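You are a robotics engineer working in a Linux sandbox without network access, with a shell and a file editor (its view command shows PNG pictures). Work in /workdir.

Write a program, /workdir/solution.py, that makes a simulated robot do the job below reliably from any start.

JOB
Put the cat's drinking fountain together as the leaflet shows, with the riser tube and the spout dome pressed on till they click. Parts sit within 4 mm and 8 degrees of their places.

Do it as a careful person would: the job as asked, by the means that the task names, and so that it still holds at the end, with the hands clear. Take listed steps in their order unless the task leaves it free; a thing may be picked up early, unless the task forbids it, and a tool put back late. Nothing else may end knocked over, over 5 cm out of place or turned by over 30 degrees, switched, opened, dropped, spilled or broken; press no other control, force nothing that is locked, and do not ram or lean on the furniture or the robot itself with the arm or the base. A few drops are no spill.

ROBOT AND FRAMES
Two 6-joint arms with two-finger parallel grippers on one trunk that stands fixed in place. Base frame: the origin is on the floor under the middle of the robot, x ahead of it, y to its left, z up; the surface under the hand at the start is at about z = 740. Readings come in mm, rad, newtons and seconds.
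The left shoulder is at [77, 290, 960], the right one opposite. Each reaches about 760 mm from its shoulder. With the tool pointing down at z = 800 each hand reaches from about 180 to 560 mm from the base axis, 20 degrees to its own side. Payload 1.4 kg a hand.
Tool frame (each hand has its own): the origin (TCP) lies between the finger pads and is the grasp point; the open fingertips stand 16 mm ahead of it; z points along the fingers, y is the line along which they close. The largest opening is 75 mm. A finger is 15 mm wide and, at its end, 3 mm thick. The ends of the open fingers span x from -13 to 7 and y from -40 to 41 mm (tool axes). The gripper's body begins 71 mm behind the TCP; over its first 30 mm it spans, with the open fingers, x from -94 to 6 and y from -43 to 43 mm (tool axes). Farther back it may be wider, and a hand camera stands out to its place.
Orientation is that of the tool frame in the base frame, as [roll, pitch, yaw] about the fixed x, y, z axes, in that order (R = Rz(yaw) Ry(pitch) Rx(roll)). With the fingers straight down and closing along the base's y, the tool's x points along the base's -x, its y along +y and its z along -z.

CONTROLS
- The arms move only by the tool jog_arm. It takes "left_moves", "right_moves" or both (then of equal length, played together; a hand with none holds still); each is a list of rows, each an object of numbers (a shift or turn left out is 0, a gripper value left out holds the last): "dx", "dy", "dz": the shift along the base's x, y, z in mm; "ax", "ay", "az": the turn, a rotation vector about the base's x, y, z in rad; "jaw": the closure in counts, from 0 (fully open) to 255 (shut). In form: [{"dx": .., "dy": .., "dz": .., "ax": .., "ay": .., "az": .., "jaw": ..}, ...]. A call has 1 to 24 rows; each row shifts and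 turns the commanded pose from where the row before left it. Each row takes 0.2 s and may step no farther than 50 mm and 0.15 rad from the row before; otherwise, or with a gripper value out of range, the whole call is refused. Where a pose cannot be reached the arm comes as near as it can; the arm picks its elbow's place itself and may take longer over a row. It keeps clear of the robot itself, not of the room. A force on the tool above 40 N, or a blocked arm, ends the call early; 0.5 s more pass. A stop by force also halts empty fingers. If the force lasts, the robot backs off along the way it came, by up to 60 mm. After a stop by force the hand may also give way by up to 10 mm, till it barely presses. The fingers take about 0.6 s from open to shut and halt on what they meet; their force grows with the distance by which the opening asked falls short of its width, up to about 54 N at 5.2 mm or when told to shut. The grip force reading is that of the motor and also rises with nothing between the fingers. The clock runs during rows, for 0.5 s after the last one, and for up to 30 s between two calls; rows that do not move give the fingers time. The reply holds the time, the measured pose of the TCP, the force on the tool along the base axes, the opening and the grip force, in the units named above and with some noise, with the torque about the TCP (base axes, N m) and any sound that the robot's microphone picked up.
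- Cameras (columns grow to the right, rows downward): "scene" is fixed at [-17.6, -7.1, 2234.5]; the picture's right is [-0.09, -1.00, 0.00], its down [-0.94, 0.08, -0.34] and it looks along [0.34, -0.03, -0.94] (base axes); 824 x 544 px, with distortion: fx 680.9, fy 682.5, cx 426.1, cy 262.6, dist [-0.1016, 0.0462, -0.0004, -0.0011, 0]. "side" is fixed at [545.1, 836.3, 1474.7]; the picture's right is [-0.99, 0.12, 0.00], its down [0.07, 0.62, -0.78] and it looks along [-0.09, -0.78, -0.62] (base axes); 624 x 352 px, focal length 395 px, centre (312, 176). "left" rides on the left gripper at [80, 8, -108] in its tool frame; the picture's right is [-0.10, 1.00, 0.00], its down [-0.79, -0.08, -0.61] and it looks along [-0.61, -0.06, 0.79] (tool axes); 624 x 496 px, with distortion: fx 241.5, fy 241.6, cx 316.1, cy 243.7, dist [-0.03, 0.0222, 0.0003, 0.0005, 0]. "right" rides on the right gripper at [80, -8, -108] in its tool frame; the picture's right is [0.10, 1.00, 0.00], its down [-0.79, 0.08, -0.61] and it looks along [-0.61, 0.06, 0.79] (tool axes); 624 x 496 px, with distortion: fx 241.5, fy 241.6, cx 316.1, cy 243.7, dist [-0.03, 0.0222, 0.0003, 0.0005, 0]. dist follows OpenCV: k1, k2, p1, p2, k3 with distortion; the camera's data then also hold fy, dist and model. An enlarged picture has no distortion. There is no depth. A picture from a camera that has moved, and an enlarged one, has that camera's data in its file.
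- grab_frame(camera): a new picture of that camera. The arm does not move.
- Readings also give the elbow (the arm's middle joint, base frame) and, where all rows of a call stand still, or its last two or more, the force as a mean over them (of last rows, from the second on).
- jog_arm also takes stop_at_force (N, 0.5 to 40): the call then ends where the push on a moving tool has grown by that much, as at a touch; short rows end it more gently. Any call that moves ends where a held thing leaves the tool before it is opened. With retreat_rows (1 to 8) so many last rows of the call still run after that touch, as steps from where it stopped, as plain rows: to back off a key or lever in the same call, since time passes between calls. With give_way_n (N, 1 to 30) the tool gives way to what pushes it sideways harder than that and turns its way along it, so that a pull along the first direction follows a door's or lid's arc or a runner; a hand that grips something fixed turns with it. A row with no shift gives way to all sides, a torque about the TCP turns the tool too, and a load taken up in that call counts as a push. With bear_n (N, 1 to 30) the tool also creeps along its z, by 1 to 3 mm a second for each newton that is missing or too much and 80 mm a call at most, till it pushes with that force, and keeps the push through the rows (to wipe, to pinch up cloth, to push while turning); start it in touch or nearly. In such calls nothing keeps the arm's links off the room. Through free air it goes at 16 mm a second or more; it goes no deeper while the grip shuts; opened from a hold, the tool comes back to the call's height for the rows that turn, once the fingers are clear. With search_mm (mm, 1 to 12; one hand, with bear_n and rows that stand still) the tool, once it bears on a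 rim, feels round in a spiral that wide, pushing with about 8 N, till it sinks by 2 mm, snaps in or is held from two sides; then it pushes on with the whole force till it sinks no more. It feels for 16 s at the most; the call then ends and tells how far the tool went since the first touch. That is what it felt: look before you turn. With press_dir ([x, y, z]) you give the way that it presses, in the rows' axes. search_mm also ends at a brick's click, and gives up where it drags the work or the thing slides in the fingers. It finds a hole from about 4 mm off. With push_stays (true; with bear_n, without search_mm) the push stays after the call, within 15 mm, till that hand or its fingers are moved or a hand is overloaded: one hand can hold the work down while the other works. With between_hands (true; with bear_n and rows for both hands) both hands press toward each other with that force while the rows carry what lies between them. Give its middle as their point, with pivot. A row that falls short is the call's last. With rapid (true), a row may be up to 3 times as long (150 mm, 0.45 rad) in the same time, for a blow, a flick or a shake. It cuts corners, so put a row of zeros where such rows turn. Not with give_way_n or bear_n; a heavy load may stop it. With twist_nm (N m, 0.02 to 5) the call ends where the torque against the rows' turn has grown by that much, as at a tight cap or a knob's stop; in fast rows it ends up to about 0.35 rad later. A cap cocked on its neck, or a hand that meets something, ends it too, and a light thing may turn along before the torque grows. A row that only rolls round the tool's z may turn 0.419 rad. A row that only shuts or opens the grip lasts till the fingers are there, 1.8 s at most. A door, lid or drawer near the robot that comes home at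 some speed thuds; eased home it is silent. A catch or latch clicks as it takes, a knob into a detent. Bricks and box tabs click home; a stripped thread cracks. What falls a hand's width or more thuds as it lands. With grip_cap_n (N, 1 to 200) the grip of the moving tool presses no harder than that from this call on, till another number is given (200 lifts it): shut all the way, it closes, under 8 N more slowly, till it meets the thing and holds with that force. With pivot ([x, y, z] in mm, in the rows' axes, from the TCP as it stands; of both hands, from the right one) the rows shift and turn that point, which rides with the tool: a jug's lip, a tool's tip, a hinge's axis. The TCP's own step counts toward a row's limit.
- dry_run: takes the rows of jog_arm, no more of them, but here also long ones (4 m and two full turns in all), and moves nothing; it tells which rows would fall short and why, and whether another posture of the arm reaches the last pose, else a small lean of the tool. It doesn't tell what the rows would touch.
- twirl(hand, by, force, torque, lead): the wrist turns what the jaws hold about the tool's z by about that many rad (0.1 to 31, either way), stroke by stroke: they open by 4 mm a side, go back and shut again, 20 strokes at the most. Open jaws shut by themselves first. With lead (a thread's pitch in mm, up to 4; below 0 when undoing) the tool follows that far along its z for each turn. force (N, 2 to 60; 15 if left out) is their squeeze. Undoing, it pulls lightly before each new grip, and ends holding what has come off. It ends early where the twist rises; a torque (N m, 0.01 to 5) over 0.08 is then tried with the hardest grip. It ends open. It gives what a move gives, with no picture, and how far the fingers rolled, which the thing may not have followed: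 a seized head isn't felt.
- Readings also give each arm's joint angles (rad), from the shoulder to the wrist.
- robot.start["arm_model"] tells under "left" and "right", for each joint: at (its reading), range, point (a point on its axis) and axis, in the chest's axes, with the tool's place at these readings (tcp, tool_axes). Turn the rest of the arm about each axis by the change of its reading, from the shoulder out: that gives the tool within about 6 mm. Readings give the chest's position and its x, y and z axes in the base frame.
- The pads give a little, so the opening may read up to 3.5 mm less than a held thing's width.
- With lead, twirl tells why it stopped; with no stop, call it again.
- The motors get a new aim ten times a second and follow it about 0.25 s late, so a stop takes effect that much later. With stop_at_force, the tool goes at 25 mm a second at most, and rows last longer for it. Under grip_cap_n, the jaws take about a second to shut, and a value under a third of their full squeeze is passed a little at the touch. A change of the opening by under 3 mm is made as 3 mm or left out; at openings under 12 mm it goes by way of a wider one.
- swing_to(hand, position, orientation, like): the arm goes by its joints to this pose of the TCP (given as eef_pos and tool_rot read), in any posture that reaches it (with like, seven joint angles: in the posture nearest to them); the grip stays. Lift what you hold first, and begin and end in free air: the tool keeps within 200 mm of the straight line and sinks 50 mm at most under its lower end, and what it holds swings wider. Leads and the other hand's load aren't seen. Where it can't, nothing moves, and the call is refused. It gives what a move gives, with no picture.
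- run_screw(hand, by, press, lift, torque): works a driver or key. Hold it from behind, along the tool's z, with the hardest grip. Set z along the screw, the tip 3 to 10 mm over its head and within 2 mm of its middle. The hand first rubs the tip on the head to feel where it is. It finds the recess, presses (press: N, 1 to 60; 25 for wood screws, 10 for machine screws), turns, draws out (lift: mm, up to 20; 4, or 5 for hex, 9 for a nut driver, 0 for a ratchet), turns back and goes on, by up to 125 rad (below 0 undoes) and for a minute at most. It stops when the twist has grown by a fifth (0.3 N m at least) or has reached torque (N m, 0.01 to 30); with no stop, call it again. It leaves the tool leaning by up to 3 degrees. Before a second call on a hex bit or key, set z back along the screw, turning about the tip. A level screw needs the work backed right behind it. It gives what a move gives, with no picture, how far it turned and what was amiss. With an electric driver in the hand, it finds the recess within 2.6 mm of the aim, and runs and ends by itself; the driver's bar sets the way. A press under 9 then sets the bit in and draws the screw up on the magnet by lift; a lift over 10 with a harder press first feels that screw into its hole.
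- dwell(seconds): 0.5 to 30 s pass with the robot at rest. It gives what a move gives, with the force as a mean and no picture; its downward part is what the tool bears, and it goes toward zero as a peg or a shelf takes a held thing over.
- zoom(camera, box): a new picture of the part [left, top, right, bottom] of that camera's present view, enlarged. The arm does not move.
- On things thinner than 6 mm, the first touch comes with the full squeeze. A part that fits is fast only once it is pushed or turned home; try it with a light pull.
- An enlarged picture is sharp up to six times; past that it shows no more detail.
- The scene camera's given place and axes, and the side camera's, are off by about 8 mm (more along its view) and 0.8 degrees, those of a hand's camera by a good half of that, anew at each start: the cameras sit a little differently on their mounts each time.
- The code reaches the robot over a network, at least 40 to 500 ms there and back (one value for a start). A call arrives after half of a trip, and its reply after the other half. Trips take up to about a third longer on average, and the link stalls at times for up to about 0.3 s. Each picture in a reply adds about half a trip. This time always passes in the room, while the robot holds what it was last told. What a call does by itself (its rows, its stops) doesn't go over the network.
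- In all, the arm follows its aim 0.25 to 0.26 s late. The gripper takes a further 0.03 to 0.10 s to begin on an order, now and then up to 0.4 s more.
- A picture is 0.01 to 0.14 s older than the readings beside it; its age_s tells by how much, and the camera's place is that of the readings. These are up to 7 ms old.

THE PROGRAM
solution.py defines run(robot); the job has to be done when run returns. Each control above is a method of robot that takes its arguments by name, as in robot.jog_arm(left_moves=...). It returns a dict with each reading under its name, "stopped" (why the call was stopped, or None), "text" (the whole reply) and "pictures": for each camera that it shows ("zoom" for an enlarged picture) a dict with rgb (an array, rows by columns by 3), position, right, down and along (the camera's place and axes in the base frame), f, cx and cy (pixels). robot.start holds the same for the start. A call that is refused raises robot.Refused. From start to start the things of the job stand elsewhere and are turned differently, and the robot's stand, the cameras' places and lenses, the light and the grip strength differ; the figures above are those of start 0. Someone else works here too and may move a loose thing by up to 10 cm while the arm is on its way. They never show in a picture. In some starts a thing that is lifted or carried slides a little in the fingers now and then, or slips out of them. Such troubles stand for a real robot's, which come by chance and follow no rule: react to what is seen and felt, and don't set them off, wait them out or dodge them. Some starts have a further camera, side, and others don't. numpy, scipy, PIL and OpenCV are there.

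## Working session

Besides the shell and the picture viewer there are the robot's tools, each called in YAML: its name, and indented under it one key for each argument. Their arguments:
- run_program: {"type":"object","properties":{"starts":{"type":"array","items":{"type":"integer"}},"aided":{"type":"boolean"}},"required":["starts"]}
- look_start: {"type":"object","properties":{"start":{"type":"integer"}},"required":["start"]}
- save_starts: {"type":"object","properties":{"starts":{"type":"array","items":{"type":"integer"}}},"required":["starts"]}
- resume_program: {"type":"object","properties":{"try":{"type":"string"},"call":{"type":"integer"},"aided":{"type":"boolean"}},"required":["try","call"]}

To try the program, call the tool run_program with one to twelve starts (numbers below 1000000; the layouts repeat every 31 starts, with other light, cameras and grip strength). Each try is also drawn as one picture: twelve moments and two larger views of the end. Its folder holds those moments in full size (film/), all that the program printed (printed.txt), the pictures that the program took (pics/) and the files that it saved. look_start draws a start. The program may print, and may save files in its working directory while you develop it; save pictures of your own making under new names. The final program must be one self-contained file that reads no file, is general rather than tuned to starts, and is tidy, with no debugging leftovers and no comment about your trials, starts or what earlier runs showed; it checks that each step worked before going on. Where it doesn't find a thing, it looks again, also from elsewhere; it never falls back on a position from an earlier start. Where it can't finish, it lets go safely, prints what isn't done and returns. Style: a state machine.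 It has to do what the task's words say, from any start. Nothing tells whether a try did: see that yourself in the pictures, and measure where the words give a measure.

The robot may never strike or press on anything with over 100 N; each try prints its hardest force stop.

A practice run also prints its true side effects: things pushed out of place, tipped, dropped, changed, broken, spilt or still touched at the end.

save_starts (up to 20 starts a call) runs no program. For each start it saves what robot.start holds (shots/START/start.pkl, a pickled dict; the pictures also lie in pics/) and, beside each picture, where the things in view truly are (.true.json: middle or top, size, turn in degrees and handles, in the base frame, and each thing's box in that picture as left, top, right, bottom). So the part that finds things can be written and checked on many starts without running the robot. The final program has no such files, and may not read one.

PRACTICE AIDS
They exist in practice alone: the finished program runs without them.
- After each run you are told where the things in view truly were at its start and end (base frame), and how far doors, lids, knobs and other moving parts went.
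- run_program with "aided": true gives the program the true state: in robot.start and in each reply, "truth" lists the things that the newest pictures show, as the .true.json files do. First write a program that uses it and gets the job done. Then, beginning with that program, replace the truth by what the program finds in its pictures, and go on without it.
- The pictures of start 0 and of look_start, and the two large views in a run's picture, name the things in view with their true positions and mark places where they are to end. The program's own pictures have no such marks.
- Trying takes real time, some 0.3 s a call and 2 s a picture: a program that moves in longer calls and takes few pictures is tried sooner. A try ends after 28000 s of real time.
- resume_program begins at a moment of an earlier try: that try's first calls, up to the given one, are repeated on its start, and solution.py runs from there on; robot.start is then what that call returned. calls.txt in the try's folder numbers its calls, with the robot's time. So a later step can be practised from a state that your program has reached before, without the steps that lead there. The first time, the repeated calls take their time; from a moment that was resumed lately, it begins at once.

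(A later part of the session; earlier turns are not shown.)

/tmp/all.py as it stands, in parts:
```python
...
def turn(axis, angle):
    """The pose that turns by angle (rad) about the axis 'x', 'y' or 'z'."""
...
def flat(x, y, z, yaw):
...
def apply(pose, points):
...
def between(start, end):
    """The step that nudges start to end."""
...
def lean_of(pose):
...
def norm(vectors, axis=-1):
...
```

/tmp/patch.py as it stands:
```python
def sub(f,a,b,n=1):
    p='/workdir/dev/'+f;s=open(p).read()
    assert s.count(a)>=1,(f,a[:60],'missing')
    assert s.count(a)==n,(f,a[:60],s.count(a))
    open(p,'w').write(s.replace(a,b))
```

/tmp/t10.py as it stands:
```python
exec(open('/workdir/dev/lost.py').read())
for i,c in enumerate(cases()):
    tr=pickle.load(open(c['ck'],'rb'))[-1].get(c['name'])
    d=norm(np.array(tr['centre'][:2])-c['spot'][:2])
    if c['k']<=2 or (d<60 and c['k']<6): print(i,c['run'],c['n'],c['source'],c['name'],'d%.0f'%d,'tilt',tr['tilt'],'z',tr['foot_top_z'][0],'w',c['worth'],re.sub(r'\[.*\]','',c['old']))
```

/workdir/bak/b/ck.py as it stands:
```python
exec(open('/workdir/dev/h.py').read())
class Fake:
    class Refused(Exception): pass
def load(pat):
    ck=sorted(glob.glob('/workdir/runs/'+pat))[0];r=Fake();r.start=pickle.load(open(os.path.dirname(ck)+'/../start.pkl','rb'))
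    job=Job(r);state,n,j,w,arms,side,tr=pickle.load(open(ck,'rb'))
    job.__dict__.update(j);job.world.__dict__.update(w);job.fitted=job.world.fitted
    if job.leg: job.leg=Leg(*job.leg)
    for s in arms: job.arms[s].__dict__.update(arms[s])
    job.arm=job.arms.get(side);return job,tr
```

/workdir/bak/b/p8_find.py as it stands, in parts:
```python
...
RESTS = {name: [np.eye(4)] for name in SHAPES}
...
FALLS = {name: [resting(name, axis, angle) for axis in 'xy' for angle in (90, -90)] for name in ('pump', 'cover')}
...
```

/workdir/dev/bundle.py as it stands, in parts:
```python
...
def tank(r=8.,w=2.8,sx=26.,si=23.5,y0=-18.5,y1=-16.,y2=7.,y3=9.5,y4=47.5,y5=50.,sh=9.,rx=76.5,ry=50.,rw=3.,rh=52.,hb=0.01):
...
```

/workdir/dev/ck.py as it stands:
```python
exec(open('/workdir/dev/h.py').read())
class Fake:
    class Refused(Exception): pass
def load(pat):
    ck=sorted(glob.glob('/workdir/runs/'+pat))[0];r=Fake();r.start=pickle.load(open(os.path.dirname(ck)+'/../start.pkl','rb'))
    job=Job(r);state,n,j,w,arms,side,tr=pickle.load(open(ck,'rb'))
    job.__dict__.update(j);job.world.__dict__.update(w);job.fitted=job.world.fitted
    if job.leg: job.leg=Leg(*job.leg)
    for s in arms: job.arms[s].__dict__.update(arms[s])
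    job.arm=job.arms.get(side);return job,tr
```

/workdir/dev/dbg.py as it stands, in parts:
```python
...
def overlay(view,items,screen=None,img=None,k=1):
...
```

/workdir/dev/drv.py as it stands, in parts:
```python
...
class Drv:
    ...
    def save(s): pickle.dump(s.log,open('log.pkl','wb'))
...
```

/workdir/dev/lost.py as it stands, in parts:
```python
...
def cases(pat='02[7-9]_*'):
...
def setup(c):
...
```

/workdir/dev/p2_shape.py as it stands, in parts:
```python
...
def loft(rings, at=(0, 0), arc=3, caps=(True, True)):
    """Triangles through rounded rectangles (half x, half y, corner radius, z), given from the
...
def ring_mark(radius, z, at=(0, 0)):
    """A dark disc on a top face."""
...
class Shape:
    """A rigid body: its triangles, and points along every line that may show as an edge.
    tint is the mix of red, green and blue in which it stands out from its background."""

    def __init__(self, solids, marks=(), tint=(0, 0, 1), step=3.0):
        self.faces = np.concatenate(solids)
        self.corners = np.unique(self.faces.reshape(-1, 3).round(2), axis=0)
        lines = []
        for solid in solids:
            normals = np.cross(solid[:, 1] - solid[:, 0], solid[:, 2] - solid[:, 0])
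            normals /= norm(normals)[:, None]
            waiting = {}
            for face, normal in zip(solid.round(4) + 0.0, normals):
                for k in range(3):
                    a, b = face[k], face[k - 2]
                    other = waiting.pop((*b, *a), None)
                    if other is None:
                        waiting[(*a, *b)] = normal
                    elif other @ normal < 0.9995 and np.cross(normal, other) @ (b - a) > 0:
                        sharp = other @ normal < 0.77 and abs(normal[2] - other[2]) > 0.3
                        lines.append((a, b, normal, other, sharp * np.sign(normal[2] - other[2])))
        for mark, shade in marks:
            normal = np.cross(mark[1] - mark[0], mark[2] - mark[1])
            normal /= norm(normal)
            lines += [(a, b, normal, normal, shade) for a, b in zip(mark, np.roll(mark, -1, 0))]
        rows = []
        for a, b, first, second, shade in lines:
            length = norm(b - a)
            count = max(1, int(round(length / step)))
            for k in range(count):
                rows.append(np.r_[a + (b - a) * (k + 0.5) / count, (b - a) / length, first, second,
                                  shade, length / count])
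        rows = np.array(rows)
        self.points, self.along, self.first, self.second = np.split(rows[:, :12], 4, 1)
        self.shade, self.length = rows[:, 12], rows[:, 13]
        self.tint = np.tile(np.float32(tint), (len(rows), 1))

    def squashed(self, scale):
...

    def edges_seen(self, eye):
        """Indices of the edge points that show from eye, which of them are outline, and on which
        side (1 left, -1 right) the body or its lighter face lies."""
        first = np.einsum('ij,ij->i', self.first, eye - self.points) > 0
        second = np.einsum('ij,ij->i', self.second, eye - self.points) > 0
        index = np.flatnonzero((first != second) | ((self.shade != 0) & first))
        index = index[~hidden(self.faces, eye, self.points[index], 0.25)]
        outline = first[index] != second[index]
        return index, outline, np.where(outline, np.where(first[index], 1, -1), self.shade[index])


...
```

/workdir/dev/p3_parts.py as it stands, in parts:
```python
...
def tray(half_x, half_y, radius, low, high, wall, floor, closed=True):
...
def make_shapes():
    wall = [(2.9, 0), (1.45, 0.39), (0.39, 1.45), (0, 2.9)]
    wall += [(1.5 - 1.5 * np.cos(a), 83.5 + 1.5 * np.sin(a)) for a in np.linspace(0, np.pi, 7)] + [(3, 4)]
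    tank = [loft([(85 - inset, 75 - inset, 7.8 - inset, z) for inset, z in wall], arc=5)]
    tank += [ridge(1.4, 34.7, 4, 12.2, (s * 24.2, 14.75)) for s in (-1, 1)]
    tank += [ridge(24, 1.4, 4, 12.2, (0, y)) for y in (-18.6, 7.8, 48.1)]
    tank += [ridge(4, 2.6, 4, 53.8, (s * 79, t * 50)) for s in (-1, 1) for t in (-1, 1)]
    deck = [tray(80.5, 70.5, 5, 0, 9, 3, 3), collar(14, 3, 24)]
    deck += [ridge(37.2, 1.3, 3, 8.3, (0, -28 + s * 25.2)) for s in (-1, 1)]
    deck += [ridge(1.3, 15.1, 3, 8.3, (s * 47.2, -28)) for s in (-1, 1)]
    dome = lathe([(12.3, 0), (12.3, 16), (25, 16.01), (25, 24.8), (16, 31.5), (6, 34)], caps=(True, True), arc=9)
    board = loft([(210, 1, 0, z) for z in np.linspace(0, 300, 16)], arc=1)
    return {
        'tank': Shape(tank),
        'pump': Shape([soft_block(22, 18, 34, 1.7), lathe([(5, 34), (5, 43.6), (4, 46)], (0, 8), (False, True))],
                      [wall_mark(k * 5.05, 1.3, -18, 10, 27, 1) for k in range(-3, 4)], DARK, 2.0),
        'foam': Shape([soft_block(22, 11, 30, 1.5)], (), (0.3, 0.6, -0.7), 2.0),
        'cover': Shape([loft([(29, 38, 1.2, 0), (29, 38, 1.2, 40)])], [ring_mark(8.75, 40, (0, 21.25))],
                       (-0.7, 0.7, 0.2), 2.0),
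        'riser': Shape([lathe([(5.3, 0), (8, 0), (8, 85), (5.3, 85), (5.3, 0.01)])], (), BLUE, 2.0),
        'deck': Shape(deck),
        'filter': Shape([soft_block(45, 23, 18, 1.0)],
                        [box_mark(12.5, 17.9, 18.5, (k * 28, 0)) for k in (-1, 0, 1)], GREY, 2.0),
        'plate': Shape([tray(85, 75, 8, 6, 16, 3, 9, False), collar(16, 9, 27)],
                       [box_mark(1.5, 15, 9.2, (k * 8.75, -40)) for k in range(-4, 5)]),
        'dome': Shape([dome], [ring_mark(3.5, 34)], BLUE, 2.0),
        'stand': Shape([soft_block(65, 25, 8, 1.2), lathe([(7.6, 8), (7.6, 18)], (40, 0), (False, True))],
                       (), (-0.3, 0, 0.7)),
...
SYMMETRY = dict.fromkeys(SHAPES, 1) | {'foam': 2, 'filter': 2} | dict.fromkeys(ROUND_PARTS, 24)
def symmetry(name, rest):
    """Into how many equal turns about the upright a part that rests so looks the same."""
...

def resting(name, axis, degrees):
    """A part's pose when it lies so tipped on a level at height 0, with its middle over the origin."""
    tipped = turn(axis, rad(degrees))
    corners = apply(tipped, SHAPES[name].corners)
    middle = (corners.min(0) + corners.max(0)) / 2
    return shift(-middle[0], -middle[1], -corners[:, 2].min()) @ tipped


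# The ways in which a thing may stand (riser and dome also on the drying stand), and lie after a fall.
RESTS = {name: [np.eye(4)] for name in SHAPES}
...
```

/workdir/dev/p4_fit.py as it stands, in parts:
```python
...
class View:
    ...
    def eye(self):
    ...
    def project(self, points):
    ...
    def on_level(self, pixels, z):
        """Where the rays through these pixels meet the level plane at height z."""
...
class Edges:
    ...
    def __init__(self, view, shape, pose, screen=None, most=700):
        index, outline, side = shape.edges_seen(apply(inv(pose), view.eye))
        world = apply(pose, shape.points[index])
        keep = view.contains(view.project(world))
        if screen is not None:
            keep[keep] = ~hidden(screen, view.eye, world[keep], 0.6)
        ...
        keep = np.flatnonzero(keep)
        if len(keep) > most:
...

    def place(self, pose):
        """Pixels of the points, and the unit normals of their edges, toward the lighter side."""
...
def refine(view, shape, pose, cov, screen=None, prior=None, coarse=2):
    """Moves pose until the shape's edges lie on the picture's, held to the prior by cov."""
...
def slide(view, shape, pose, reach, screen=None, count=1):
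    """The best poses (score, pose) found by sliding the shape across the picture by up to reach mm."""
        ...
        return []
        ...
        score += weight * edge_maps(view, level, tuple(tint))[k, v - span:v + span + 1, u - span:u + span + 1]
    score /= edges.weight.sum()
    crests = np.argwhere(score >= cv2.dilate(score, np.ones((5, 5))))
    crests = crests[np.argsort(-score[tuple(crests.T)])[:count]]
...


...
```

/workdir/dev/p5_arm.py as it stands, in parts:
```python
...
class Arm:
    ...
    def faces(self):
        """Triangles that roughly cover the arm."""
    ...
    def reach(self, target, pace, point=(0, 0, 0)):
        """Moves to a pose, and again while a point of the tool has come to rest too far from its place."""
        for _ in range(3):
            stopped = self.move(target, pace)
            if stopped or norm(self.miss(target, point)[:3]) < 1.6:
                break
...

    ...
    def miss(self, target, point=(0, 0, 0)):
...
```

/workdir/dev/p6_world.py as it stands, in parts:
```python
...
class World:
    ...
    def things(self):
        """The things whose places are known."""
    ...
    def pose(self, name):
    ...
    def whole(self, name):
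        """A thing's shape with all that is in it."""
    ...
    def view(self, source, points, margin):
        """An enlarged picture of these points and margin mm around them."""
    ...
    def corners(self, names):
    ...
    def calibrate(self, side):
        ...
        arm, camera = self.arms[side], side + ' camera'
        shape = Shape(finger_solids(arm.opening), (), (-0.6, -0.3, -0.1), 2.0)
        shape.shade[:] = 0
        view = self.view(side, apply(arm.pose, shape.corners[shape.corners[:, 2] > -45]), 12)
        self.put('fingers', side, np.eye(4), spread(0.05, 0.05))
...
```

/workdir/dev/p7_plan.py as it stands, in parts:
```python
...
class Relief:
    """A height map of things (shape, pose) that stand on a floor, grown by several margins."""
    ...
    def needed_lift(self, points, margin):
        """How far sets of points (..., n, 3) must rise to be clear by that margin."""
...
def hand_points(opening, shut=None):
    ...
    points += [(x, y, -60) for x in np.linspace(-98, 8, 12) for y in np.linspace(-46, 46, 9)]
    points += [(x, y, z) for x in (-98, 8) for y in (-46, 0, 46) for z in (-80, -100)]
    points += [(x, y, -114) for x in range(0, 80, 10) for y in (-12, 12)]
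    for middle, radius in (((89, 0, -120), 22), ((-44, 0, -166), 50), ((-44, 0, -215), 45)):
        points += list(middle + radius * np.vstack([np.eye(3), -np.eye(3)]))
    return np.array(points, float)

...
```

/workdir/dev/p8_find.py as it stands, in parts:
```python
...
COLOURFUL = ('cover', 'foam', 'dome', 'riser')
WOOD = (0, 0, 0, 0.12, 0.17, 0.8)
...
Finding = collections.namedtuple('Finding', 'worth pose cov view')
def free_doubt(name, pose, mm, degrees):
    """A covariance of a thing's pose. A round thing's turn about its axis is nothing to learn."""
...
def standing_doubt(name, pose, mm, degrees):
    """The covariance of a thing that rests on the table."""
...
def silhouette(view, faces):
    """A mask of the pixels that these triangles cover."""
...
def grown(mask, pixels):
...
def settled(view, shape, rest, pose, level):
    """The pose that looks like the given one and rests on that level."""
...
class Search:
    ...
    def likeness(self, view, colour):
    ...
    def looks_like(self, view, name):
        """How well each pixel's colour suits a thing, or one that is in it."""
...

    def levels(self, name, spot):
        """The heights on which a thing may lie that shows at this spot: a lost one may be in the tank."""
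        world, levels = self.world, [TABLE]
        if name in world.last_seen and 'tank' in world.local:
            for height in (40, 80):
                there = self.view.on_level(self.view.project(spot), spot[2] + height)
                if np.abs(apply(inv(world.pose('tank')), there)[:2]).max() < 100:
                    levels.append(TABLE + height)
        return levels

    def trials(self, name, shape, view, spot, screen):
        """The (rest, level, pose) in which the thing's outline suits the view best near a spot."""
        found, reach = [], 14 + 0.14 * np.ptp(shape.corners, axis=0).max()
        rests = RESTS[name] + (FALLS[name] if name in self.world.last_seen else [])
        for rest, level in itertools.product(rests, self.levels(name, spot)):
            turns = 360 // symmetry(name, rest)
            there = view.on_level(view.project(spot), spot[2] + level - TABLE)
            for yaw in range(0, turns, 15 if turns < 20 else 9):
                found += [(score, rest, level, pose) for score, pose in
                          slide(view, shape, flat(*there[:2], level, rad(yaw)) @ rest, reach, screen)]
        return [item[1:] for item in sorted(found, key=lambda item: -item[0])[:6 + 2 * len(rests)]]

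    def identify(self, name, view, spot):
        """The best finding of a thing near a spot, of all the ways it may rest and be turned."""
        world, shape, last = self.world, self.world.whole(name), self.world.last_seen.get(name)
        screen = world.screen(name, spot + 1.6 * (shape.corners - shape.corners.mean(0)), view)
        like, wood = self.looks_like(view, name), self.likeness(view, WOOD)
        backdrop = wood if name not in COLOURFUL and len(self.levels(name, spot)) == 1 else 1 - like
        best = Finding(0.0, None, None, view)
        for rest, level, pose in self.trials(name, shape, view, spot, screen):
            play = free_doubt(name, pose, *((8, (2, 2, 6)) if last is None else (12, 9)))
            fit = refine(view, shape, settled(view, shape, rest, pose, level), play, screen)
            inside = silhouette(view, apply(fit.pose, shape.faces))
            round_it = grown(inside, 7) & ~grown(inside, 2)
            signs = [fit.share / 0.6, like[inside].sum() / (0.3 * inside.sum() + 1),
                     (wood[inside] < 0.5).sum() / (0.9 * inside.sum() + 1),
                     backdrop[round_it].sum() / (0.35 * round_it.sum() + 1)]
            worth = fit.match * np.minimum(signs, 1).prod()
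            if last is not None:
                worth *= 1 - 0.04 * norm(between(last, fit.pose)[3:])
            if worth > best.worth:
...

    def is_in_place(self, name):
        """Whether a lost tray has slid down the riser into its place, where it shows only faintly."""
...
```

```bash
cd /workdir; sed -i '1a import re' dev/lost.py; OMP_NUM_THREADS=1 python /tmp/t10.py
```

```text
0 027_start19 94 left pump d14 tilt 0 z 740.0 w 0.54   yaw -172 lean 0 6.7s
1 027_start19 189 left foam d19 tilt 0 z 740.0 w 0.59   yaw 166 lean 0 1.6s
2 027_start2 276 left deck d104 tilt 0 z 794.0 w 0.08   yaw -14 lean 0 2.0s
3 027_start2 277 left deck d62 tilt 0 z 794.0 w 0.21   yaw -104 lean 3 2.6s
4 027_start2 280 scene deck d50 tilt 0 z 794.0 w 0.33   yaw -105 lean 3 2.2s
5 027_start2 284 scene deck d55 tilt 0 z 794.0 w 0.36   yaw 165 lean 13 2.3s
20 027_start2 339 left deck d104 tilt 0 z 794.0 w 0.15   yaw -105 lean 5 2.0s
21 027_start2 340 left deck d62 tilt 0 z 794.0 w 0.26   yaw -15 lean 1 2.0s
22 027_start2 343 scene deck d50 tilt 0 z 794.0 w 0.67   yaw 165 lean 2 2.3s
23 027_start2 353 left deck d105 tilt 0 z 794.0 w 0.12   yaw -13 lean 0 1.6s
24 027_start2 354 left deck d62 tilt 0 z 794.0 w 0.21   yaw 165 lean 5 2.3s
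25 027_start2 357 scene deck d50 tilt 0 z 794.0 w 0.68   yaw 165 lean 1 2.2s
26 027_start2 369 left deck d104 tilt 0 z 794.0 w 0.08   yaw 74 lean 0 1.9s
27 027_start2 370 left deck d62 tilt 0 z 794.0 w 0.2   yaw -15 lean 8 2.0s
28 027_start2 373 scene deck d50 tilt 0 z 794.0 w 0.51   yaw 165 lean 8 2.0s
50 027_start2 466 left deck d105 tilt 0 z 794.0 w 0.13   yaw 169 lean 0 1.8s
51 027_start2 467 left deck d62 tilt 0 z 794.0 w 0.2   yaw -105 lean 3 2.4s
52 027_start2 470 scene deck d50 tilt 0 z 794.0 w 0.43   yaw 165 lean 5 2.5s
53 027_start2 474 scene deck d51 tilt 0 z 794.0 w 0.36   yaw 165 lean 13 2.3s
68 027_start2 529 left deck d105 tilt 0 z 794.0 w 0.12   yaw 169 lean 0 2.1s
69 027_start2 530 left deck d62 tilt 0 z 794.0 w 0.2   yaw -15 lean 8 2.3s
70 027_start2 533 scene deck d51 tilt 0 z 794.0 w 0.58   yaw 164 lean 6 2.8s
74 027_start2 550 left deck d104 tilt 0 z 794.0 w 0.18   yaw -105 lean 6 2.5s
75 027_start2 551 left deck d62 tilt 0 z 794.0 w 0.25   yaw -15 lean 1 2.7s
76 027_start2 554 scene deck d50 tilt 0 z 794.0 w 0.7   yaw 165 lean 1 2.9s
77 027_start2 562 left deck d105 tilt 0 z 794.0 w 0.1   yaw -10 lean 0 2.4s
78 027_start2 563 left deck d62 tilt 0 z 794.0 w 0.2   yaw -105 lean 4 2.6s
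79 027_start2 566 scene deck d50 tilt 0 z 794.0 w 0.69   yaw 165 lean 1 2.6s
80 027_start2 578 left deck d104 tilt 0 z 794.0 w 0.07   yaw -104 lean 5 2.3s
81 027_start2 579 left deck d62 tilt 0 z 794.0 w 0.2   yaw 165 lean 5 2.0s
82 027_start2 582 scene deck d50 tilt 0 z 794.0 w 0.7   yaw 165 lean 1 2.4s
83 027_start2 592 left deck d105 tilt 0 z 794.0 w 0.11   yaw 169 lean 0 2.2s
84 027_start2 593 left deck d62 tilt 0 z 794.0 w 0.21   yaw -105 lean 4 2.7s
85 027_start2 596 scene deck d50 tilt 0 z 794.0 w 0.59   yaw 165 lean 0 2.5s
86 027_start2 608 left deck d104 tilt 0 z 794.0 w 0.13   yaw -105 lean 4 2.4s
87 027_start2 609 left deck d62 tilt 0 z 794.0 w 0.21   yaw 165 lean 5 2.4s
88 027_start2 612 scene deck d51 tilt 0 z 794.0 w 0.49   yaw 165 lean 1 2.4s
89 027_start4 85 left pump d8 tilt 0 z 740.0 w 0.73   yaw -17 lean 0 3.5s
90 027_start4 117 left pump d11 tilt 0 z 753.0 w 0.6   yaw -178 lean 0 6.4s
91 027_start4 118 left pump d70 tilt 0 z 753.0 w 0.38   yaw -50 lean 90 9.4s
94 027_start9 109 right foam d10 tilt 0 z 740.0 w 0.58   yaw 80 lean 0 2.8s
95 027_start9 242 left deck d93 tilt 0 z 794.0 w 0.29   yaw 28 lean 10 1.7s
96 027_start9 245 scene deck d65 tilt 0 z 794.0 w 0.44   yaw 30 lean 9 2.6s
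97 027_start9 249 scene deck d48 tilt 0 z 794.0 w 0.36   yaw -61 lean 17 1.8s
135 028_start10 82 left pump d27 tilt 0 z 740.0 w 0.68   yaw 124 lean 0 4.0s
136 028_start14 422 right plate d13 tilt 0 z 740.0 w 0.82   yaw 167 lean 0 0.9s
137 028_start4 285 right plate d13 tilt 0 z 740.0 w 0.81   yaw 23 lean 0 1.4s
138 028_start5 232 left foam d19 tilt 0 z 740.0 w 0.54   yaw 16 lean 0 1.2s
139 028_start9 76 left tank d32 tilt 0 z 740.0 w 0.75   yaw -32 lean 0 1.8s
140 029_start0 78 left pump d14 tilt 0 z 740.0 w 0.63   yaw 77 lean 0 6.5s
141 029_start0 217 left riser d12 tilt 11 z 782.0 w 0.3   yaw -34 lean 79 1.9s
142 029_start0 218 left riser d101 tilt 11 z 782.0 w 0.53   yaw -36 lean 90 1.6s
143 029_start1 73 left tank d27 tilt 0 z 740.0 w 0.86   yaw 180 lean 0 2.5s
144 029_start1 215 left riser d21 tilt 19 z 782.0 w 0.33   yaw -45 lean 90 3.7s
145 029_start1 218 scene riser d41 tilt 19 z 782.0 w 0.19   yaw 0 lean 7 3.9s
147 029_start1 220 scene riser d44 tilt 19 z 782.0 w 0.08   yaw 178 lean 76 3.5s
233 029_start12 124 left foam d52 tilt 0 z 825.0 w 0.65   yaw 32 lean 0 5.7s
234 029_start12 125 left foam d97 tilt 0 z 825.0 w 0.65   yaw 32 lean 0 5.7s
235 029_start12 175 left cover d46 tilt 90 z 744.0 w 0.7   yaw 151 lean 90 26.2s
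236 029_start12 249 right riser d105 tilt 37 z 780.0 w 0.06   yaw -4 lean 84 1.0s
237 029_start12 250 right riser d40 tilt 37 z 780.0 w 0.02   yaw 61 lean 86 2.1s
239 029_start12 254 scene riser d30 tilt 37 z 780.0 w 0.44   yaw -116 lean 97 4.3s
240 029_start12 258 scene riser d27 tilt 37 z 780.0 w 0.24   yaw -119 lean 88 2.5s
266 029_start12 343 left riser d40 tilt 37 z 780.0 w 0.29   yaw 77 lean 97 3.7s
267 029_start12 344 left riser d55 tilt 37 z 780.0 w 0.36   yaw -100 lean 80 2.0s
268 029_start12 347 scene riser d30 tilt 37 z 780.0 w 0.53   yaw -113 lean 103 2.3s
269 029_start12 357 left riser d40 tilt 37 z 780.0 w 0.22   yaw -83 lean 84 4.8s
270 029_start12 358 left riser d100 tilt 37 z 780.0 w 0.34   yaw -81 lean 87 5.7s
271 029_start12 361 scene riser d30 tilt 37 z 780.0 w 0.54   yaw -113 lean 103 3.5s
272 029_start12 373 left riser d40 tilt 37 z 780.0 w 0.33   yaw -95 lean 93 2.6s
273 029_start12 376 scene riser d30 tilt 37 z 780.0 w 0.54   yaw -113 lean 103 2.3s
274 029_start12 387 left riser d40 tilt 37 z 780.0 w 0.32   yaw -101 lean 83 1.3s
275 029_start12 388 left riser d74 tilt 37 z 780.0 w 0.29   yaw -90 lean 93 3.2s
276 029_start12 391 scene riser d30 tilt 37 z 780.0 w 0.54   yaw -113 lean 103 3.2s
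277 029_start12 400 left riser d40 tilt 37 z 780.0 w 0.22   yaw -83 lean 85 1.8s
278 029_start12 401 left riser d97 tilt 37 z 780.0 w 0.36   yaw -81 lean 87 4.0s
279 029_start12 404 scene riser d30 tilt 37 z 780.0 w 0.53   yaw -113 lean 103 3.1s
280 029_start12 413 left riser d40 tilt 37 z 780.0 w 0.24   yaw -83 lean 84 1.2s
281 029_start12 414 left riser d109 tilt 37 z 780.0 w 0.38   yaw -82 lean 86 1.3s
282 029_start12 417 scene riser d30 tilt 37 z 780.0 w 0.53   yaw -113 lean 103 1.8s
283 029_start12 428 left riser d40 tilt 37 z 780.0 w 0.23   yaw -82 lean 85 2.3s
284 029_start12 429 left riser d97 tilt 37 z 780.0 w 0.35   yaw -81 lean 87 1.3s
285 029_start12 432 scene riser d30 tilt 37 z 780.0 w 0.54   yaw -113 lean 103 3.2s
286 029_start12 445 left riser d54 tilt 37 z 780.0 w 0.29   yaw -85 lean 79 2.7s
287 029_start12 446 left riser d114 tilt 37 z 780.0 w 0.38   yaw -82 lean 90 2.9s
288 029_start12 449 scene riser d30 tilt 37 z 780.0 w 0.55   yaw -113 lean 103 1.8s
289 029_start12 459 left riser d40 tilt 37 z 780.0 w 0.22   yaw -83 lean 85 1.5s
290 029_start12 460 left riser d100 tilt 37 z 780.0 w 0.33   yaw -80 lean 88 1.3s
291 029_start12 463 scene riser d30 tilt 37 z 780.0 w 0.53   yaw -113 lean 103 1.6s
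292 029_start12 473 left riser d40 tilt 37 z 780.0 w 0.23   yaw -82 lean 85 2.0s
293 029_start12 474 left riser d105 tilt 37 z 780.0 w 0.37   yaw -82 lean 86 1.8s
294 029_start12 477 scene riser d30 tilt 37 z 780.0 w 0.54   yaw -113 lean 103 2.5s
295 029_start12 502 left riser d29 tilt 37 z 780.0 w 0.16   yaw -103 lean 93 1.1s
296 029_start12 503 left riser d43 tilt 37 z 780.0 w 0.16   yaw -73 lean 88 1.3s
297 029_start12 506 scene riser d26 tilt 37 z 780.0 w 0.46   yaw -111 lean 99 1.5s
298 029_start12 517 left riser d36 tilt 37 z 780.0 w 0.31   yaw -82 lean 89 1.4s
299 029_start12 518 left riser d64 tilt 37 z 780.0 w 0.3   yaw -89 lean 87 1.9s
300 029_start12 521 scene riser d19 tilt 37 z 780.0 w 0.43   yaw -114 lean 87 1.3s
301 029_start12 525 scene riser d19 tilt 37 z 780.0 w 0.43   yaw -114 lean 87 1.5s
360 029_start13 82 left tank d39 tilt 0 z 740.0 w 0.77   yaw 57 lean 0 2.7s
361 029_start13 156 left cover d32 tilt 0 z 740.0 w 0.79   yaw -54 lean 0 9.6s
362 029_start13 225 right riser d35 tilt 90 z 737.0 w 0.78   yaw 59 lean 90 1.8s
363 029_start13 296 left deck d26 tilt 0 z 740.0 w 0.8   yaw 54 lean 0 2.6s
364 029_start13 348 right filter d4 tilt 19 z 799.0 w 0.28   yaw 20 lean 7 3.1s
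365 029_start13 349 right filter d79 tilt 19 z 799.0 w 0.15   yaw 157 lean 3 0.8s
368 029_start13 354 scene filter d47 tilt 19 z 799.0 w 0.35   yaw 77 lean 22 2.1s
522 029_start15 71 right tank d16 tilt 0 z 740.0 w 0.83   yaw -165 lean 0 4.1s
523 029_start16 71 left tank d29 tilt 0 z 740.0 w 0.85   yaw 158 lean 0 1.7s
524 029_start16 92 left pump d6 tilt 0 z 740.0 w 0.78   yaw -125 lean 0 10.1s
525 029_start16 215 right riser d48 tilt 39 z 781.0 w 0.24   yaw -11 lean 86 1.8s
526 029_start16 218 scene riser d13 tilt 39 z 781.0 w 0.38   yaw -100 lean 95 2.3s
527 029_start16 222 scene riser d13 tilt 39 z 781.0 w 0.33   yaw 82 lean 93 1.8s
573 029_start16 388 right riser d46 tilt 39 z 781.0 w 0.24   yaw -12 lean 87 1.8s
574 029_start16 391 scene riser d19 tilt 39 z 781.0 w 0.4   yaw -100 lean 95 2.9s
575 029_start16 395 scene riser d19 tilt 39 z 781.0 w 0.4   yaw -100 lean 95 4.8s
576 029_start16 404 right riser d57 tilt 39 z 781.0 w 0.02   yaw 118 lean 90 1.6s
586 029_start17 68 left tank d36 tilt 0 z 740.0 w 0.76   yaw -8 lean 0 7.5s
587 029_start17 154 right foam d22 tilt 180 z 744.0 w 0.5   yaw 110 lean 104 3.3s
588 029_start18 71 left tank d8 tilt 0 z 740.0 w 0.81   yaw -124 lean 0 1.9s
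589 029_start18 137 left foam d7 tilt 0 z 744.0 w 0.14   yaw 41 lean 87 6.0s
590 029_start18 140 scene foam d14 tilt 0 z 744.0 w 0.79   yaw 40 lean 3 4.3s
591 029_start18 268 right riser d29 tilt 18 z 782.0 w 0.36   yaw 1 lean 90 1.7s
592 029_start18 269 right riser d58 tilt 18 z 782.0 w 0.36   yaw 2 lean 91 2.4s
593 029_start18 272 scene riser d20 tilt 18 z 782.0 w 0.33   yaw -0 lean 3 2.3s
595 029_start18 277 scene riser d23 tilt 18 z 782.0 w 0.2   yaw 0 lean 4 1.8s
679 029_start5 201 right riser d73 tilt 90 z 739.0 w 0.53   yaw 15 lean 90 5.5s
680 029_start5 202 right riser d40 tilt 90 z 739.0 w 0.79   yaw 15 lean 90 4.2s
681 029_start5 339 right deck d138 tilt 51 z 746.0 w 0.13   yaw -152 lean 3 4.0s
682 029_start5 340 right deck d117 tilt 51 z 746.0 w 0.06   yaw 127 lean 9 4.0s
683 029_start5 343 scene deck d21 tilt 51 z 746.0 w 0.54   yaw -150 lean 2 5.0s
692 029_start5 381 right deck d135 tilt 51 z 746.0 w 0.11   yaw 79 lean 6 3.5s
693 029_start5 382 right deck d117 tilt 51 z 746.0 w 0.04   yaw -150 lean 6 3.4s
694 029_start5 385 scene deck d21 tilt 51 z 746.0 w 0.54   yaw -150 lean 2 4.4s
695 029_start5 394 right deck d138 tilt 51 z 746.0 w 0.12   yaw 129 lean 24 3.7s
696 029_start5 397 scene deck d21 tilt 51 z 746.0 w 0.54   yaw -150 lean 2 6.2s
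697 029_start5 406 right deck d135 tilt 51 z 746.0 w 0.1   yaw -51 lean 14 2.3s
698 029_start5 407 right deck d117 tilt 51 z 746.0 w 0.04   yaw 126 lean 6 3.7s
699 029_start5 410 scene deck d20 tilt 51 z 746.0 w 0.53   yaw -150 lean 2 2.0s
700 029_start5 420 left deck d99 tilt 51 z 746.0 w 0.1   yaw 176 lean 6 7.5s
701 029_start5 421 left deck d164 tilt 51 z 746.0 w 0.16   yaw -150 lean 11 5.0s
703 029_start5 425 scene deck d21 tilt 51 z 746.0 w 0.54   yaw -150 lean 2 5.3s
704 029_start5 435 left deck d100 tilt 51 z 746.0 w 0.1   yaw 178 lean 6 2.5s
705 029_start5 436 left deck d165 tilt 51 z 746.0 w 0.16   yaw 121 lean 15 4.2s
707 029_start5 440 scene deck d17 tilt 51 z 746.0 w 0.54   yaw -150 lean 2 5.4s
708 029_start5 449 right deck d135 tilt 51 z 746.0 w 0.11   yaw 129 lean 22 1.8s
709 029_start5 452 scene deck d20 tilt 51 z 746.0 w 0.54   yaw -150 lean 2 2.3s
710 029_start5 461 right deck d128 tilt 51 z 746.0 w 0.13   yaw 66 lean 25 2.6s
711 029_start5 462 right deck d117 tilt 51 z 746.0 w 0.07   yaw 126 lean 11 2.6s
712 029_start5 465 scene deck d20 tilt 51 z 746.0 w 0.54   yaw -150 lean 2 2.3s
713 029_start5 475 left deck d99 tilt 51 z 746.0 w 0.1   yaw 176 lean 6 2.5s
714 029_start5 476 left deck d165 tilt 51 z 746.0 w 0.14   yaw -60 lean 8 3.0s
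716 029_start5 480 scene deck d21 tilt 51 z 746.0 w 0.54   yaw -150 lean 2 3.0s
717 029_start5 490 left deck d99 tilt 51 z 746.0 w 0.1   yaw 176 lean 6 2.4s
718 029_start5 491 left deck d165 tilt 51 z 746.0 w 0.13   yaw -60 lean 7 2.6s
720 029_start5 495 scene deck d21 tilt 51 z 746.0 w 0.55   yaw -150 lean 2 3.5s
721 029_start5 505 left deck d99 tilt 51 z 746.0 w 0.11   yaw 177 lean 7 2.9s
722 029_start5 506 left deck d165 tilt 51 z 746.0 w 0.22   yaw 120 lean 2 2.5s
724 029_start5 510 scene deck d21 tilt 51 z 746.0 w 0.54   yaw -150 lean 2 2.1s
725 029_start5 519 right deck d125 tilt 51 z 746.0 w 0.19   yaw 30 lean 3 3.7s
726 029_start5 522 scene deck d20 tilt 51 z 746.0 w 0.54   yaw -150 lean 2 2.5s
727 029_start5 531 right deck d122 tilt 51 z 746.0 w 0.1   yaw 125 lean 28 2.3s
728 029_start5 532 right deck d117 tilt 51 z 746.0 w 0.04   yaw 125 lean 7 2.9s
729 029_start5 535 scene deck d21 tilt 51 z 746.0 w 0.54   yaw -150 lean 2 3.3s
730 029_start6 72 left tank d23 tilt 0 z 740.0 w 0.82   yaw 165 lean 0 2.2s
731 029_start6 194 right riser d40 tilt 90 z 736.0 w 0.59   yaw -55 lean 88 2.9s
732 029_start6 195 right riser d33 tilt 90 z 736.0 w 0.8   yaw -54 lean 89 3.7s
733 029_start6 295 left deck d17 tilt 0 z 740.0 w 0.84   yaw 147 lean 0 1.8s
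734 029_start6 392 right dome d11 tilt 53 z 728.0 w 0.67   yaw 150 lean 52 4.3s
735 029_start6 417 right dome d13 tilt 53 z 723.0 w 0.72   yaw -136 lean 53 4.9s
736 029_start7 182 left cover d30 tilt 162 z 743.0 w 0.26   yaw -43 lean 102 11.9s
737 029_start7 185 scene cover d15 tilt 162 z 743.0 w 0.44   yaw -127 lean 8 13.4s
738 029_start7 189 scene cover d16 tilt 162 z 743.0 w 0.36   yaw -131 lean 169 5.8s
739 029_start7 196 right cover d55 tilt 162 z 743.0 w 0.03   yaw 151 lean 170 5.7s
740 029_start7 202 left cover d23 tilt 162 z 743.0 w 0.52   yaw -132 lean 17 6.1s
741 029_start7 512 left cover d21 tilt 180 z 740.0 w 0.76   yaw -31 lean 0 3.3s
742 029_start8 75 right tank d85 tilt 13 z 740.0 w 0.22   yaw -172 lean 11 3.9s
743 029_start8 76 right tank d57 tilt 13 z 740.0 w 0.2   yaw 97 lean 14 4.3s
744 029_start8 79 scene tank d34 tilt 13 z 740.0 w 0.41   yaw -83 lean 3 3.6s
794 029_start8 234 left pump d164 tilt 0 z 780.0 w 0.17   yaw 3 lean 156 11.3s
795 029_start8 235 left pump d226 tilt 0 z 780.0 w 0.16   yaw 78 lean 153 9.5s
800 029_start8 286 right pump d4 tilt 151 z 729.0 w 0.62   yaw -141 lean 152 5.1s
801 029_start8 376 right foam d7 tilt 18 z 747.0 w 0.62   yaw 75 lean 2 4.2s
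802 029_start8 483 left foam d11 tilt 0 z 744.0 w 0.64   yaw 73 lean 3 2.1s
803 029_start8 512 scene foam d3 tilt 0 z 744.0 w 0.73   yaw 14 lean 1 4.1s
804 029_start8 567 left cover d25 tilt 0 z 740.0 w 0.82   yaw 70 lean 0 2.8s
805 029_start8 587 left cover d34 tilt 0 z 740.0 w 0.51   yaw 0 lean 180 3.6s
806 029_start8 588 left cover d28 tilt 0 z 740.0 w 0.75   yaw 73 lean 0 3.2s
807 029_start8 705 left deck d2 tilt 0 z 740.0 w 0.88   yaw 117 lean 0 1.5s
```

```bash
cd /workdir; python dev/ov.py 029_start0 'ov/id217_riser.jpeg' 029_start1 'ov/id215_riser.jpeg' 029_start12 'ov/id343_riser.jpeg' 029_start13 'ov/id348_filter.jpeg' 029_start17 'ov/id154_foam.jpeg' 029_start18 'ov/id137_foam.jpeg' 029_start5 'ov/id340_deck.jpeg' 'ov/id343_deck.jpeg' 029_start8 'ov/id076_tank.jpeg'
```

```text
(no output)
```

View /tmp/m.png

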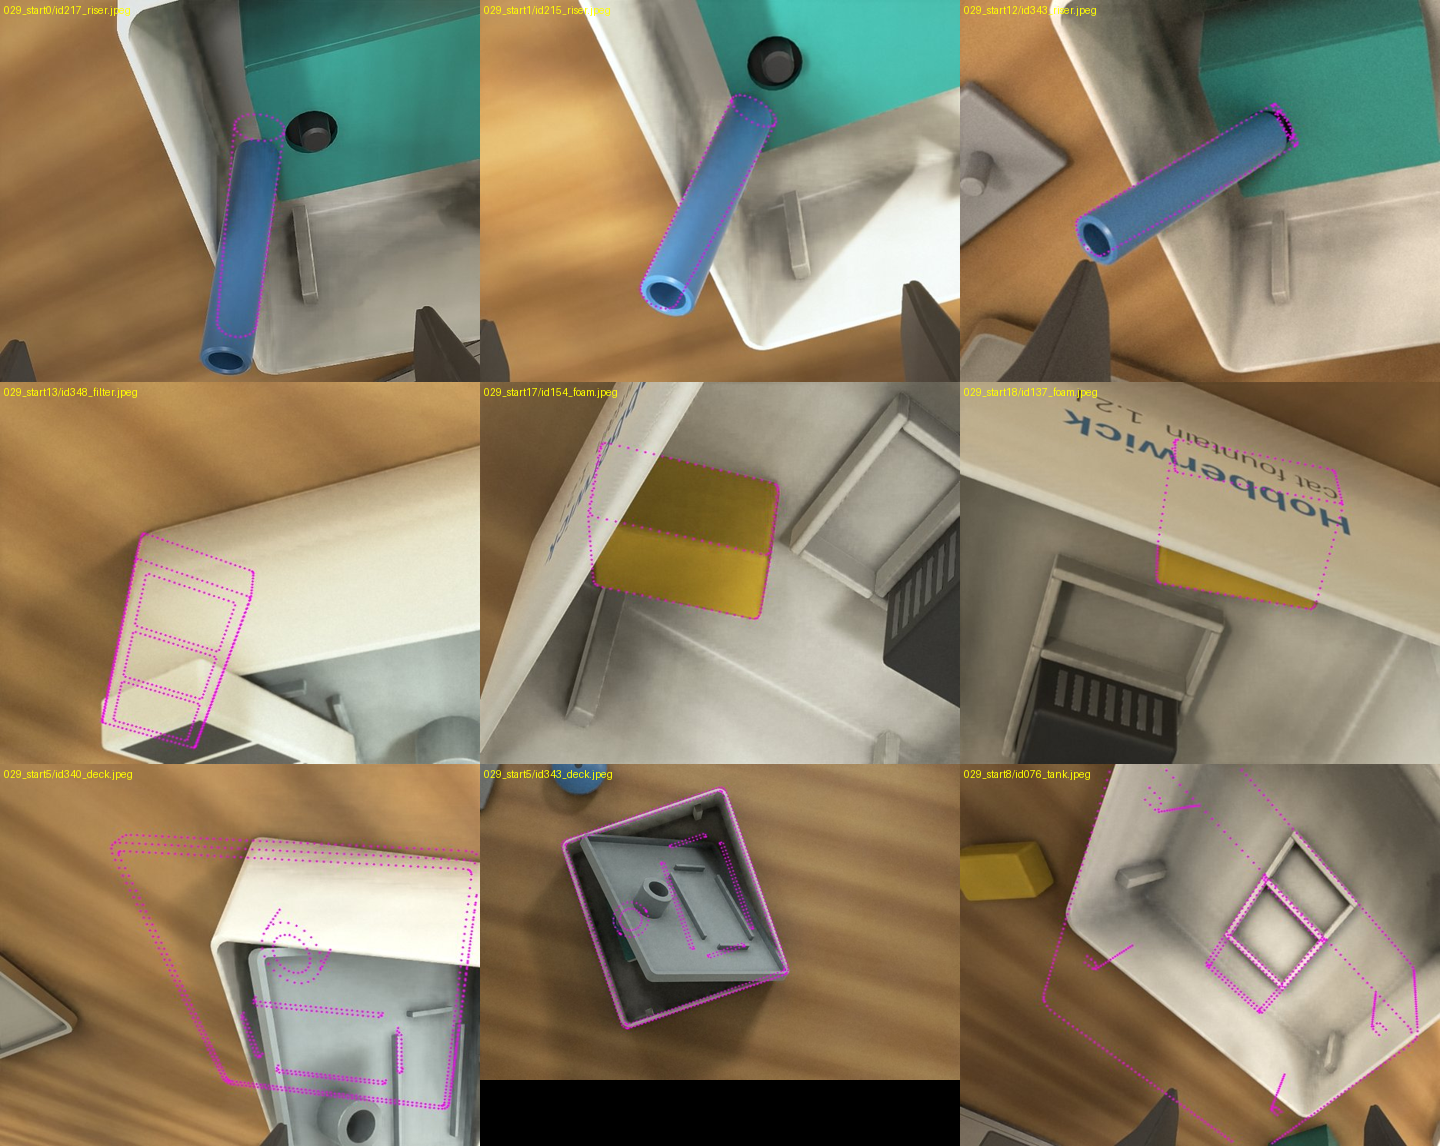

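```bash
cd /workdir; cat > /tmp/e1.py <<'E'
exec(open('/tmp/patch.py').read())
# shading from the room's upright
sub('p2_shape.py','''    tint is the mix of red, green and blue in which it stands out from its background."""

    def __init__(self, solids, marks=(), tint=(0, 0, 1), step=3.0):
''','''    tint is the mix of red, green and blue in which it stands out from its background; only a
    shaded body shows the edges between its faces."""

    def __init__(self, solids, marks=(), tint=(0, 0, 1), step=3.0, shaded=True):
''')
sub('p2_shape.py','''                        sharp = other @ normal < 0.77 and abs(normal[2] - other[2]) > 0.3
                        lines.append((a, b, normal, other, sharp * np.sign(normal[2] - other[2])))
''','''                        lines.append((a, b, normal, other, 0))
''')
sub('p2_shape.py','''        self.shade, self.length = rows[:, 12], rows[:, 13]
''','''        self.shade, self.length = rows[:, 12], rows[:, 13]
        self.is_sharp = shaded & (np.einsum('ij,ij->i', self.first, self.second) < 0.77)
''')
sub('p2_shape.py','''    def edges_seen(self, eye):
        """Indices of the edge points that show from eye, which of them are outline, and on which
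        side (1 left, -1 right) the body or its lighter face lies."""
''','''    def edges_seen(self, eye, up):
        """Indices of the edge points that show from eye in light from up, which of them are outline,
        and on which side (1 left, -1 right) the body or its lighter face lies."""
        lighter = (self.first - self.second) @ up
        shade = self.shade + np.sign(lighter) * (self.is_sharp & (np.abs(lighter) > 0.45))
''')
sub('p2_shape.py','((self.shade != 0) & first))','((shade != 0) & first))')
sub('p2_shape.py','1, -1), self.shade[index])','1, -1), shade[index])')
sub('p4_fit.py','shape.edges_seen(apply(inv(pose), view.eye))','shape.edges_seen(apply(inv(pose), view.eye), pose[2, :3])')
sub('p6_world.py','''(-0.6, -0.3, -0.1), 2.0)
        shape.shade[:] = 0
''','''(-0.6, -0.3, -0.1), 2.0, shaded=False)
''')
# hollow cover
sub('p3_parts.py','''        'cover': Shape([loft([(29, 38, 1.2, 0), (29, 38, 1.2, 40)])], [ring_mark(8.75, 40, (0, 21.25))],
                       (-0.7, 0.7, 0.2), 2.0),
''','''        'cover': Shape([cover], [ring_mark(8.75, 40, (0, 21.25))], (-0.7, 0.7, 0.2), 2.0),
''')
sub('p3_parts.py','''    deck = [tray(''','''    cover = loft([(26.5, 35.5, 0.1, 37.5), (26.5, 35.5, 0.1, 0), (29, 38, 1.2, 0), (29, 38, 1.2, 40)])
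    deck = [tray(''')
# denser hand
sub('p7_plan.py','''    points += [(x, y, z) for x in (-98, 8) for y in (-46, 0, 46) for z in (-80, -100)]
    points += [(x, y, -114) for x in range(0, 80, 10) for y in (-12, 12)]
    for middle, radius in (((89, 0, -120), 22), ((-44, 0, -166), 50), ((-44, 0, -215), 45)):
        points += list(middle + radius * np.vstack([np.eye(3), -np.eye(3)]))
''','''    points += [(x, y, z) for x in (-98, 8) for y in (-46, 0, 46) for z in range(-66, -103, -6)]
    points += [(x, y, -114) for x in range(0, 80, 6) for y in (-12, 12)]
    circle = np.array([(np.cos(a), np.sin(a), 0) for a in rad(range(0, 360, 15))])
    for middle, radius in (((89, 0, -120), 22), ((-44, 0, -166), 50), ((-44, 0, -215), 45)):
        points += [middle + radius * point for k in range(3) for point in np.roll(circle, k, 1)]
''')
sub('p5_arm.py','''        """Moves to a pose, and again while a point of the tool has come to rest too far from its place."""''','''        """Moves to a pose, and again while a point of the tool has come to rest a little off its place."""''')
sub('p5_arm.py','if stopped or norm(self.miss(target, point)[:3]) < 1.6:','if stopped or not 1.6 < norm(self.miss(target, point)[:3]) < 16:')
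# leanings
sub('p3_parts.py','''def resting(name, axis, degrees):
    """A part's pose when it lies so tipped on a level at height 0, with its middle over the origin."""
    tipped = turn(axis, rad(degrees))
''','''def resting(name, axis, degrees, spin=0):
    """A part's pose when it lies so spun and tipped on a level at height 0, with its middle over the origin."""
    tipped = turn(axis, rad(degrees)) @ turn('z', rad(spin))
''')
sub('p3_parts.py','''# The ways in which a thing may stand''','''def leanings(name):
    """Poses, about 20 degrees apart, in which a fallen part may lean on other things."""
    most = {'tank': 18, 'deck': 54, 'plate': 54, 'filter': 90, 'foam': 90, 'riser': 72}.get(name, 162)
    return [resting(name, 'y', tilt, spin) for tilt in range(18, most + 1, 18)
            for spin in np.arange(0, 360 / SYMMETRY[name], 22 / np.sin(rad(tilt)))]


# The ways in which a thing may stand''')
E
python /tmp/e1.py; grep -n "shade" dev/*.py | grep -v '^dev/p[2-3]' | head
```

```text
dev/fing.py:12:    s=Shape([finger(o,rings(p),1),finger(o,rings(p),-1)],(),(-.6,-.3,-.1),2.);s.shade*=0;return s
dev/p6_world.py:230:        shape = Shape(finger_solids(arm.opening), (), (-0.6, -0.3, -0.1), 2.0, shaded=False)
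```

```bash
cd /workdir; python - <<'E'
s=open('dev/p8_find.py').read()
a=s.index('    def levels(self, name, spot):');b=s.index('    def is_in_place(self, name):')
new='''    def levels(self, name, spot):
        """The heights on which a thing may lie that shows at this spot: a lost one may be in the tank."""
        world, levels = self.world, [TABLE]
        if name in world.last_seen and 'tank' in world.local:
            for height in (40, 80):
                there = self.view.on_level(self.view.project(spot), TABLE + height + 20)
                if np.abs(apply(inv(world.pose('tank')), there)[:2]).max() < 110:
                    levels.append(TABLE + height)
        return levels

    def trials(self, name, shape, view, spot, screen, rests):
        """The (rest, level, pose) in which the thing's outline suits the view best near a spot."""
        found, size = [], np.ptp(shape.corners, axis=0).max()
        reach = 14 + 0.14 * size + 25 * (name in self.world.last_seen)
        for rest, level in itertools.product(rests, self.levels(name, spot)):
            there = view.on_level(view.project(spot), level + apply(rest, shape.corners)[:, 2].max() / 2)
            for yaw in range(0, 360 // symmetry(name, rest), 9 if len(rests) < 20 or size > 100 else 15):
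                found += [(score, rest, level, pose) for score, pose in
                          slide(view, shape, flat(*there[:2], level, rad(yaw)) @ rest, reach, screen)]
        return [item[1:] for item in sorted(found, key=lambda item: -item[0])[:min(6 + 2 * len(rests), 40)]]

    def identify(self, name, view, spot, rests):
        """The best finding of a thing near a spot, of these ways to rest, however it is turned."""
        world, shape, last = self.world, self.world.whole(name), self.world.last_seen.get(name)
        screen = world.screen(name, spot + 1.6 * (shape.corners - shape.corners.mean(0)), view)
        like, wood = self.looks_like(view, name), self.likeness(view, WOOD)
        backdrop = wood if name not in COLOURFUL and last is None else 1 - like
        others = Relief([(SHAPES[other], world.pose(other)) for other in world.things()])
        best = Finding(0.0, None, None, view)
        for rest, level, pose in self.trials(name, shape, view, spot, screen, rests):
            play = free_doubt(name, pose, *((8, (2, 2, 6)) if last is None else (15, 12)))
            fit = refine(view, shape, settled(view, shape, rest, pose, level), play, screen)
            if last is not None:
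                fit = refine(view, shape, fit.pose, play, screen)
            inside = silhouette(view, apply(fit.pose, shape.faces))
            round_it = grown(inside, 7) & ~grown(inside, 2)
            signs = [fit.share / 0.6, like[inside].sum() / (0.3 * inside.sum() + 1),
                     (wood[inside] < 0.5).sum() / (0.9 * inside.sum() + 1),
                     backdrop[round_it].sum() / (0.35 * round_it.sum() + 1)]
            if last is not None:
                gap = -others.needed_lift(apply(fit.pose, shape.points), 5)
                signs += [1 - 0.04 * norm(between(last, fit.pose)[3:]), max(1.1 - gap / 60, 0.5)]
            worth = fit.match * np.minimum(signs, 1).prod()
            if worth > best.worth:
                best = Finding(worth, *self.estimate(name, view, fit.pose, others), view)
        return best

    def estimate(self, name, view, seen, others):
        """A thing's pose and its doubt: on the table if it seems to rest there, else as it was seen."""
        is_lost = name in self.world.last_seen
        rest = max(RESTS[name] + FALLS[name] * is_lost, key=lambda rest: rest[2, :3] @ seen[2, :3])
        pose = settled(view, self.world.whole(name), rest, seen, TABLE)
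        off, footprint = between(pose, seen), apply(pose, SHAPES[name].corners) * (1, 1, 0) + (0, 0, TABLE)
        if is_lost and (norm(off[:3]) > 15 or norm(off[3:]) > rad(7) or others.needed_lift(footprint, 0) > 2):
            return seen, free_doubt(name, seen, 25, 10)
        return pose, standing_doubt(name, pose, 30, 10)

'''
s=s[:a]+new+s[b:]
open('dev/p8_find.py','w').write(s)
exec(open('/tmp/patch.py').read())
sub('p4_fit.py','''    score /= edges.weight.sum()
''','''    score *= min(edges.share / 0.6, 1) ** 0.5 / edges.weight.sum()
''')
E
cat > /tmp/t11.py <<'E'
exec(open('/workdir/dev/lost.py').read())
import time
C=cases();ims=[]
for i in map(int,sys.argv[2:]):
    c=C[i];job,s,view,tr=setup(c);name=c['name'];line='%d %s %s %s true tilt %s c %s |'%(i,c['run'][4:],c['source'],name,tr['tilt'],tr['centre']);best=None
    for rests in(RESTS[name]+FALLS[name],leanings(name)):
        t0=time.time();r=s.identify(name,view,c['spot'],rests)
        if r.pose is not None:
            co=apply(r.pose,SHAPES[name].corners);line+=' %.2f lean %.0f d%s %.0fs;'%(r.worth,deg(lean_of(r.pose)),((co.min(0)+co.max(0))/2-tr['centre']).round().astype(int),time.time()-t0)
            if best is None or r.worth>best.worth: best=r
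    print(line,flush=True)
    im=Image.fromarray(overlay(view,[(SHAPES[name],best.pose)]) if best else view.rgb);im.save('/tmp/c%d.png'%i)
E
cat > /tmp/mm.py <<'E'
import sys
from PIL import Image,ImageDraw
ids=sys.argv[1:];cols=4;W=Image.new('RGB',(cols*380,(len(ids)+cols-1)//cols*302))
for k,i in enumerate(ids):
    im=Image.open('/tmp/c%s.png'%i);im.thumbnail((380,302));ImageDraw.Draw(im).text((4,4),i,fill=(255,255,0));W.paste(im,(k%cols*380,k//cols*302))
W.save('/tmp/m.png')
E
export OMP_NUM_THREADS=1; (python /tmp/t11.py x 141 145 266 364 525 587 736 741 > /tmp/o1 2>&1 & python /tmp/t11.py x 144 368 589 591 682 683 737 743 > /tmp/o2 2>&1; wait); cat /tmp/o1 /tmp/o2; python /tmp/mm.py 141 145 266 364 525 587 736 741 144 368 589 591 682 683 737 743
```

```text
Traceback (most recent call last):
  File "/tmp/t11.py", line 5, in <module>
    c=C[i];job,s,view,tr=setup(c);name=c['name'];line='%d %s %s %s true tilt %s c %s |'%(i,c['run'][4:],c['source'],name,tr['tilt'],tr['centre']);best=None
                         ~~~~~^^^
  File "<string>", line 25, in setup
IndexError: list index out of range
Traceback (most recent call last):
  File "/tmp/t11.py", line 5, in <module>
    c=C[i];job,s,view,tr=setup(c);name=c['name'];line='%d %s %s %s true tilt %s c %s |'%(i,c['run'][4:],c['source'],name,tr['tilt'],tr['centre']);best=None
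                         ~~~~~^^^
  File "<string>", line 25, in setup
IndexError: list index out of rangeTraceback (most recent call last):
  File "/tmp/mm.py", line 5, in <module>
    im=Image.open('/tmp/c%s.png'%i);im.thumbnail((380,302));ImageDraw.Draw(im).text((4,4),i,fill=(255,255,0));W.paste(im,(k%cols*380,k//cols*302))
    fp = builtins.open(filename, "rb")
FileNotFoundError: [Errno 2] No such file or directory: '/tmp/c141.png'
```

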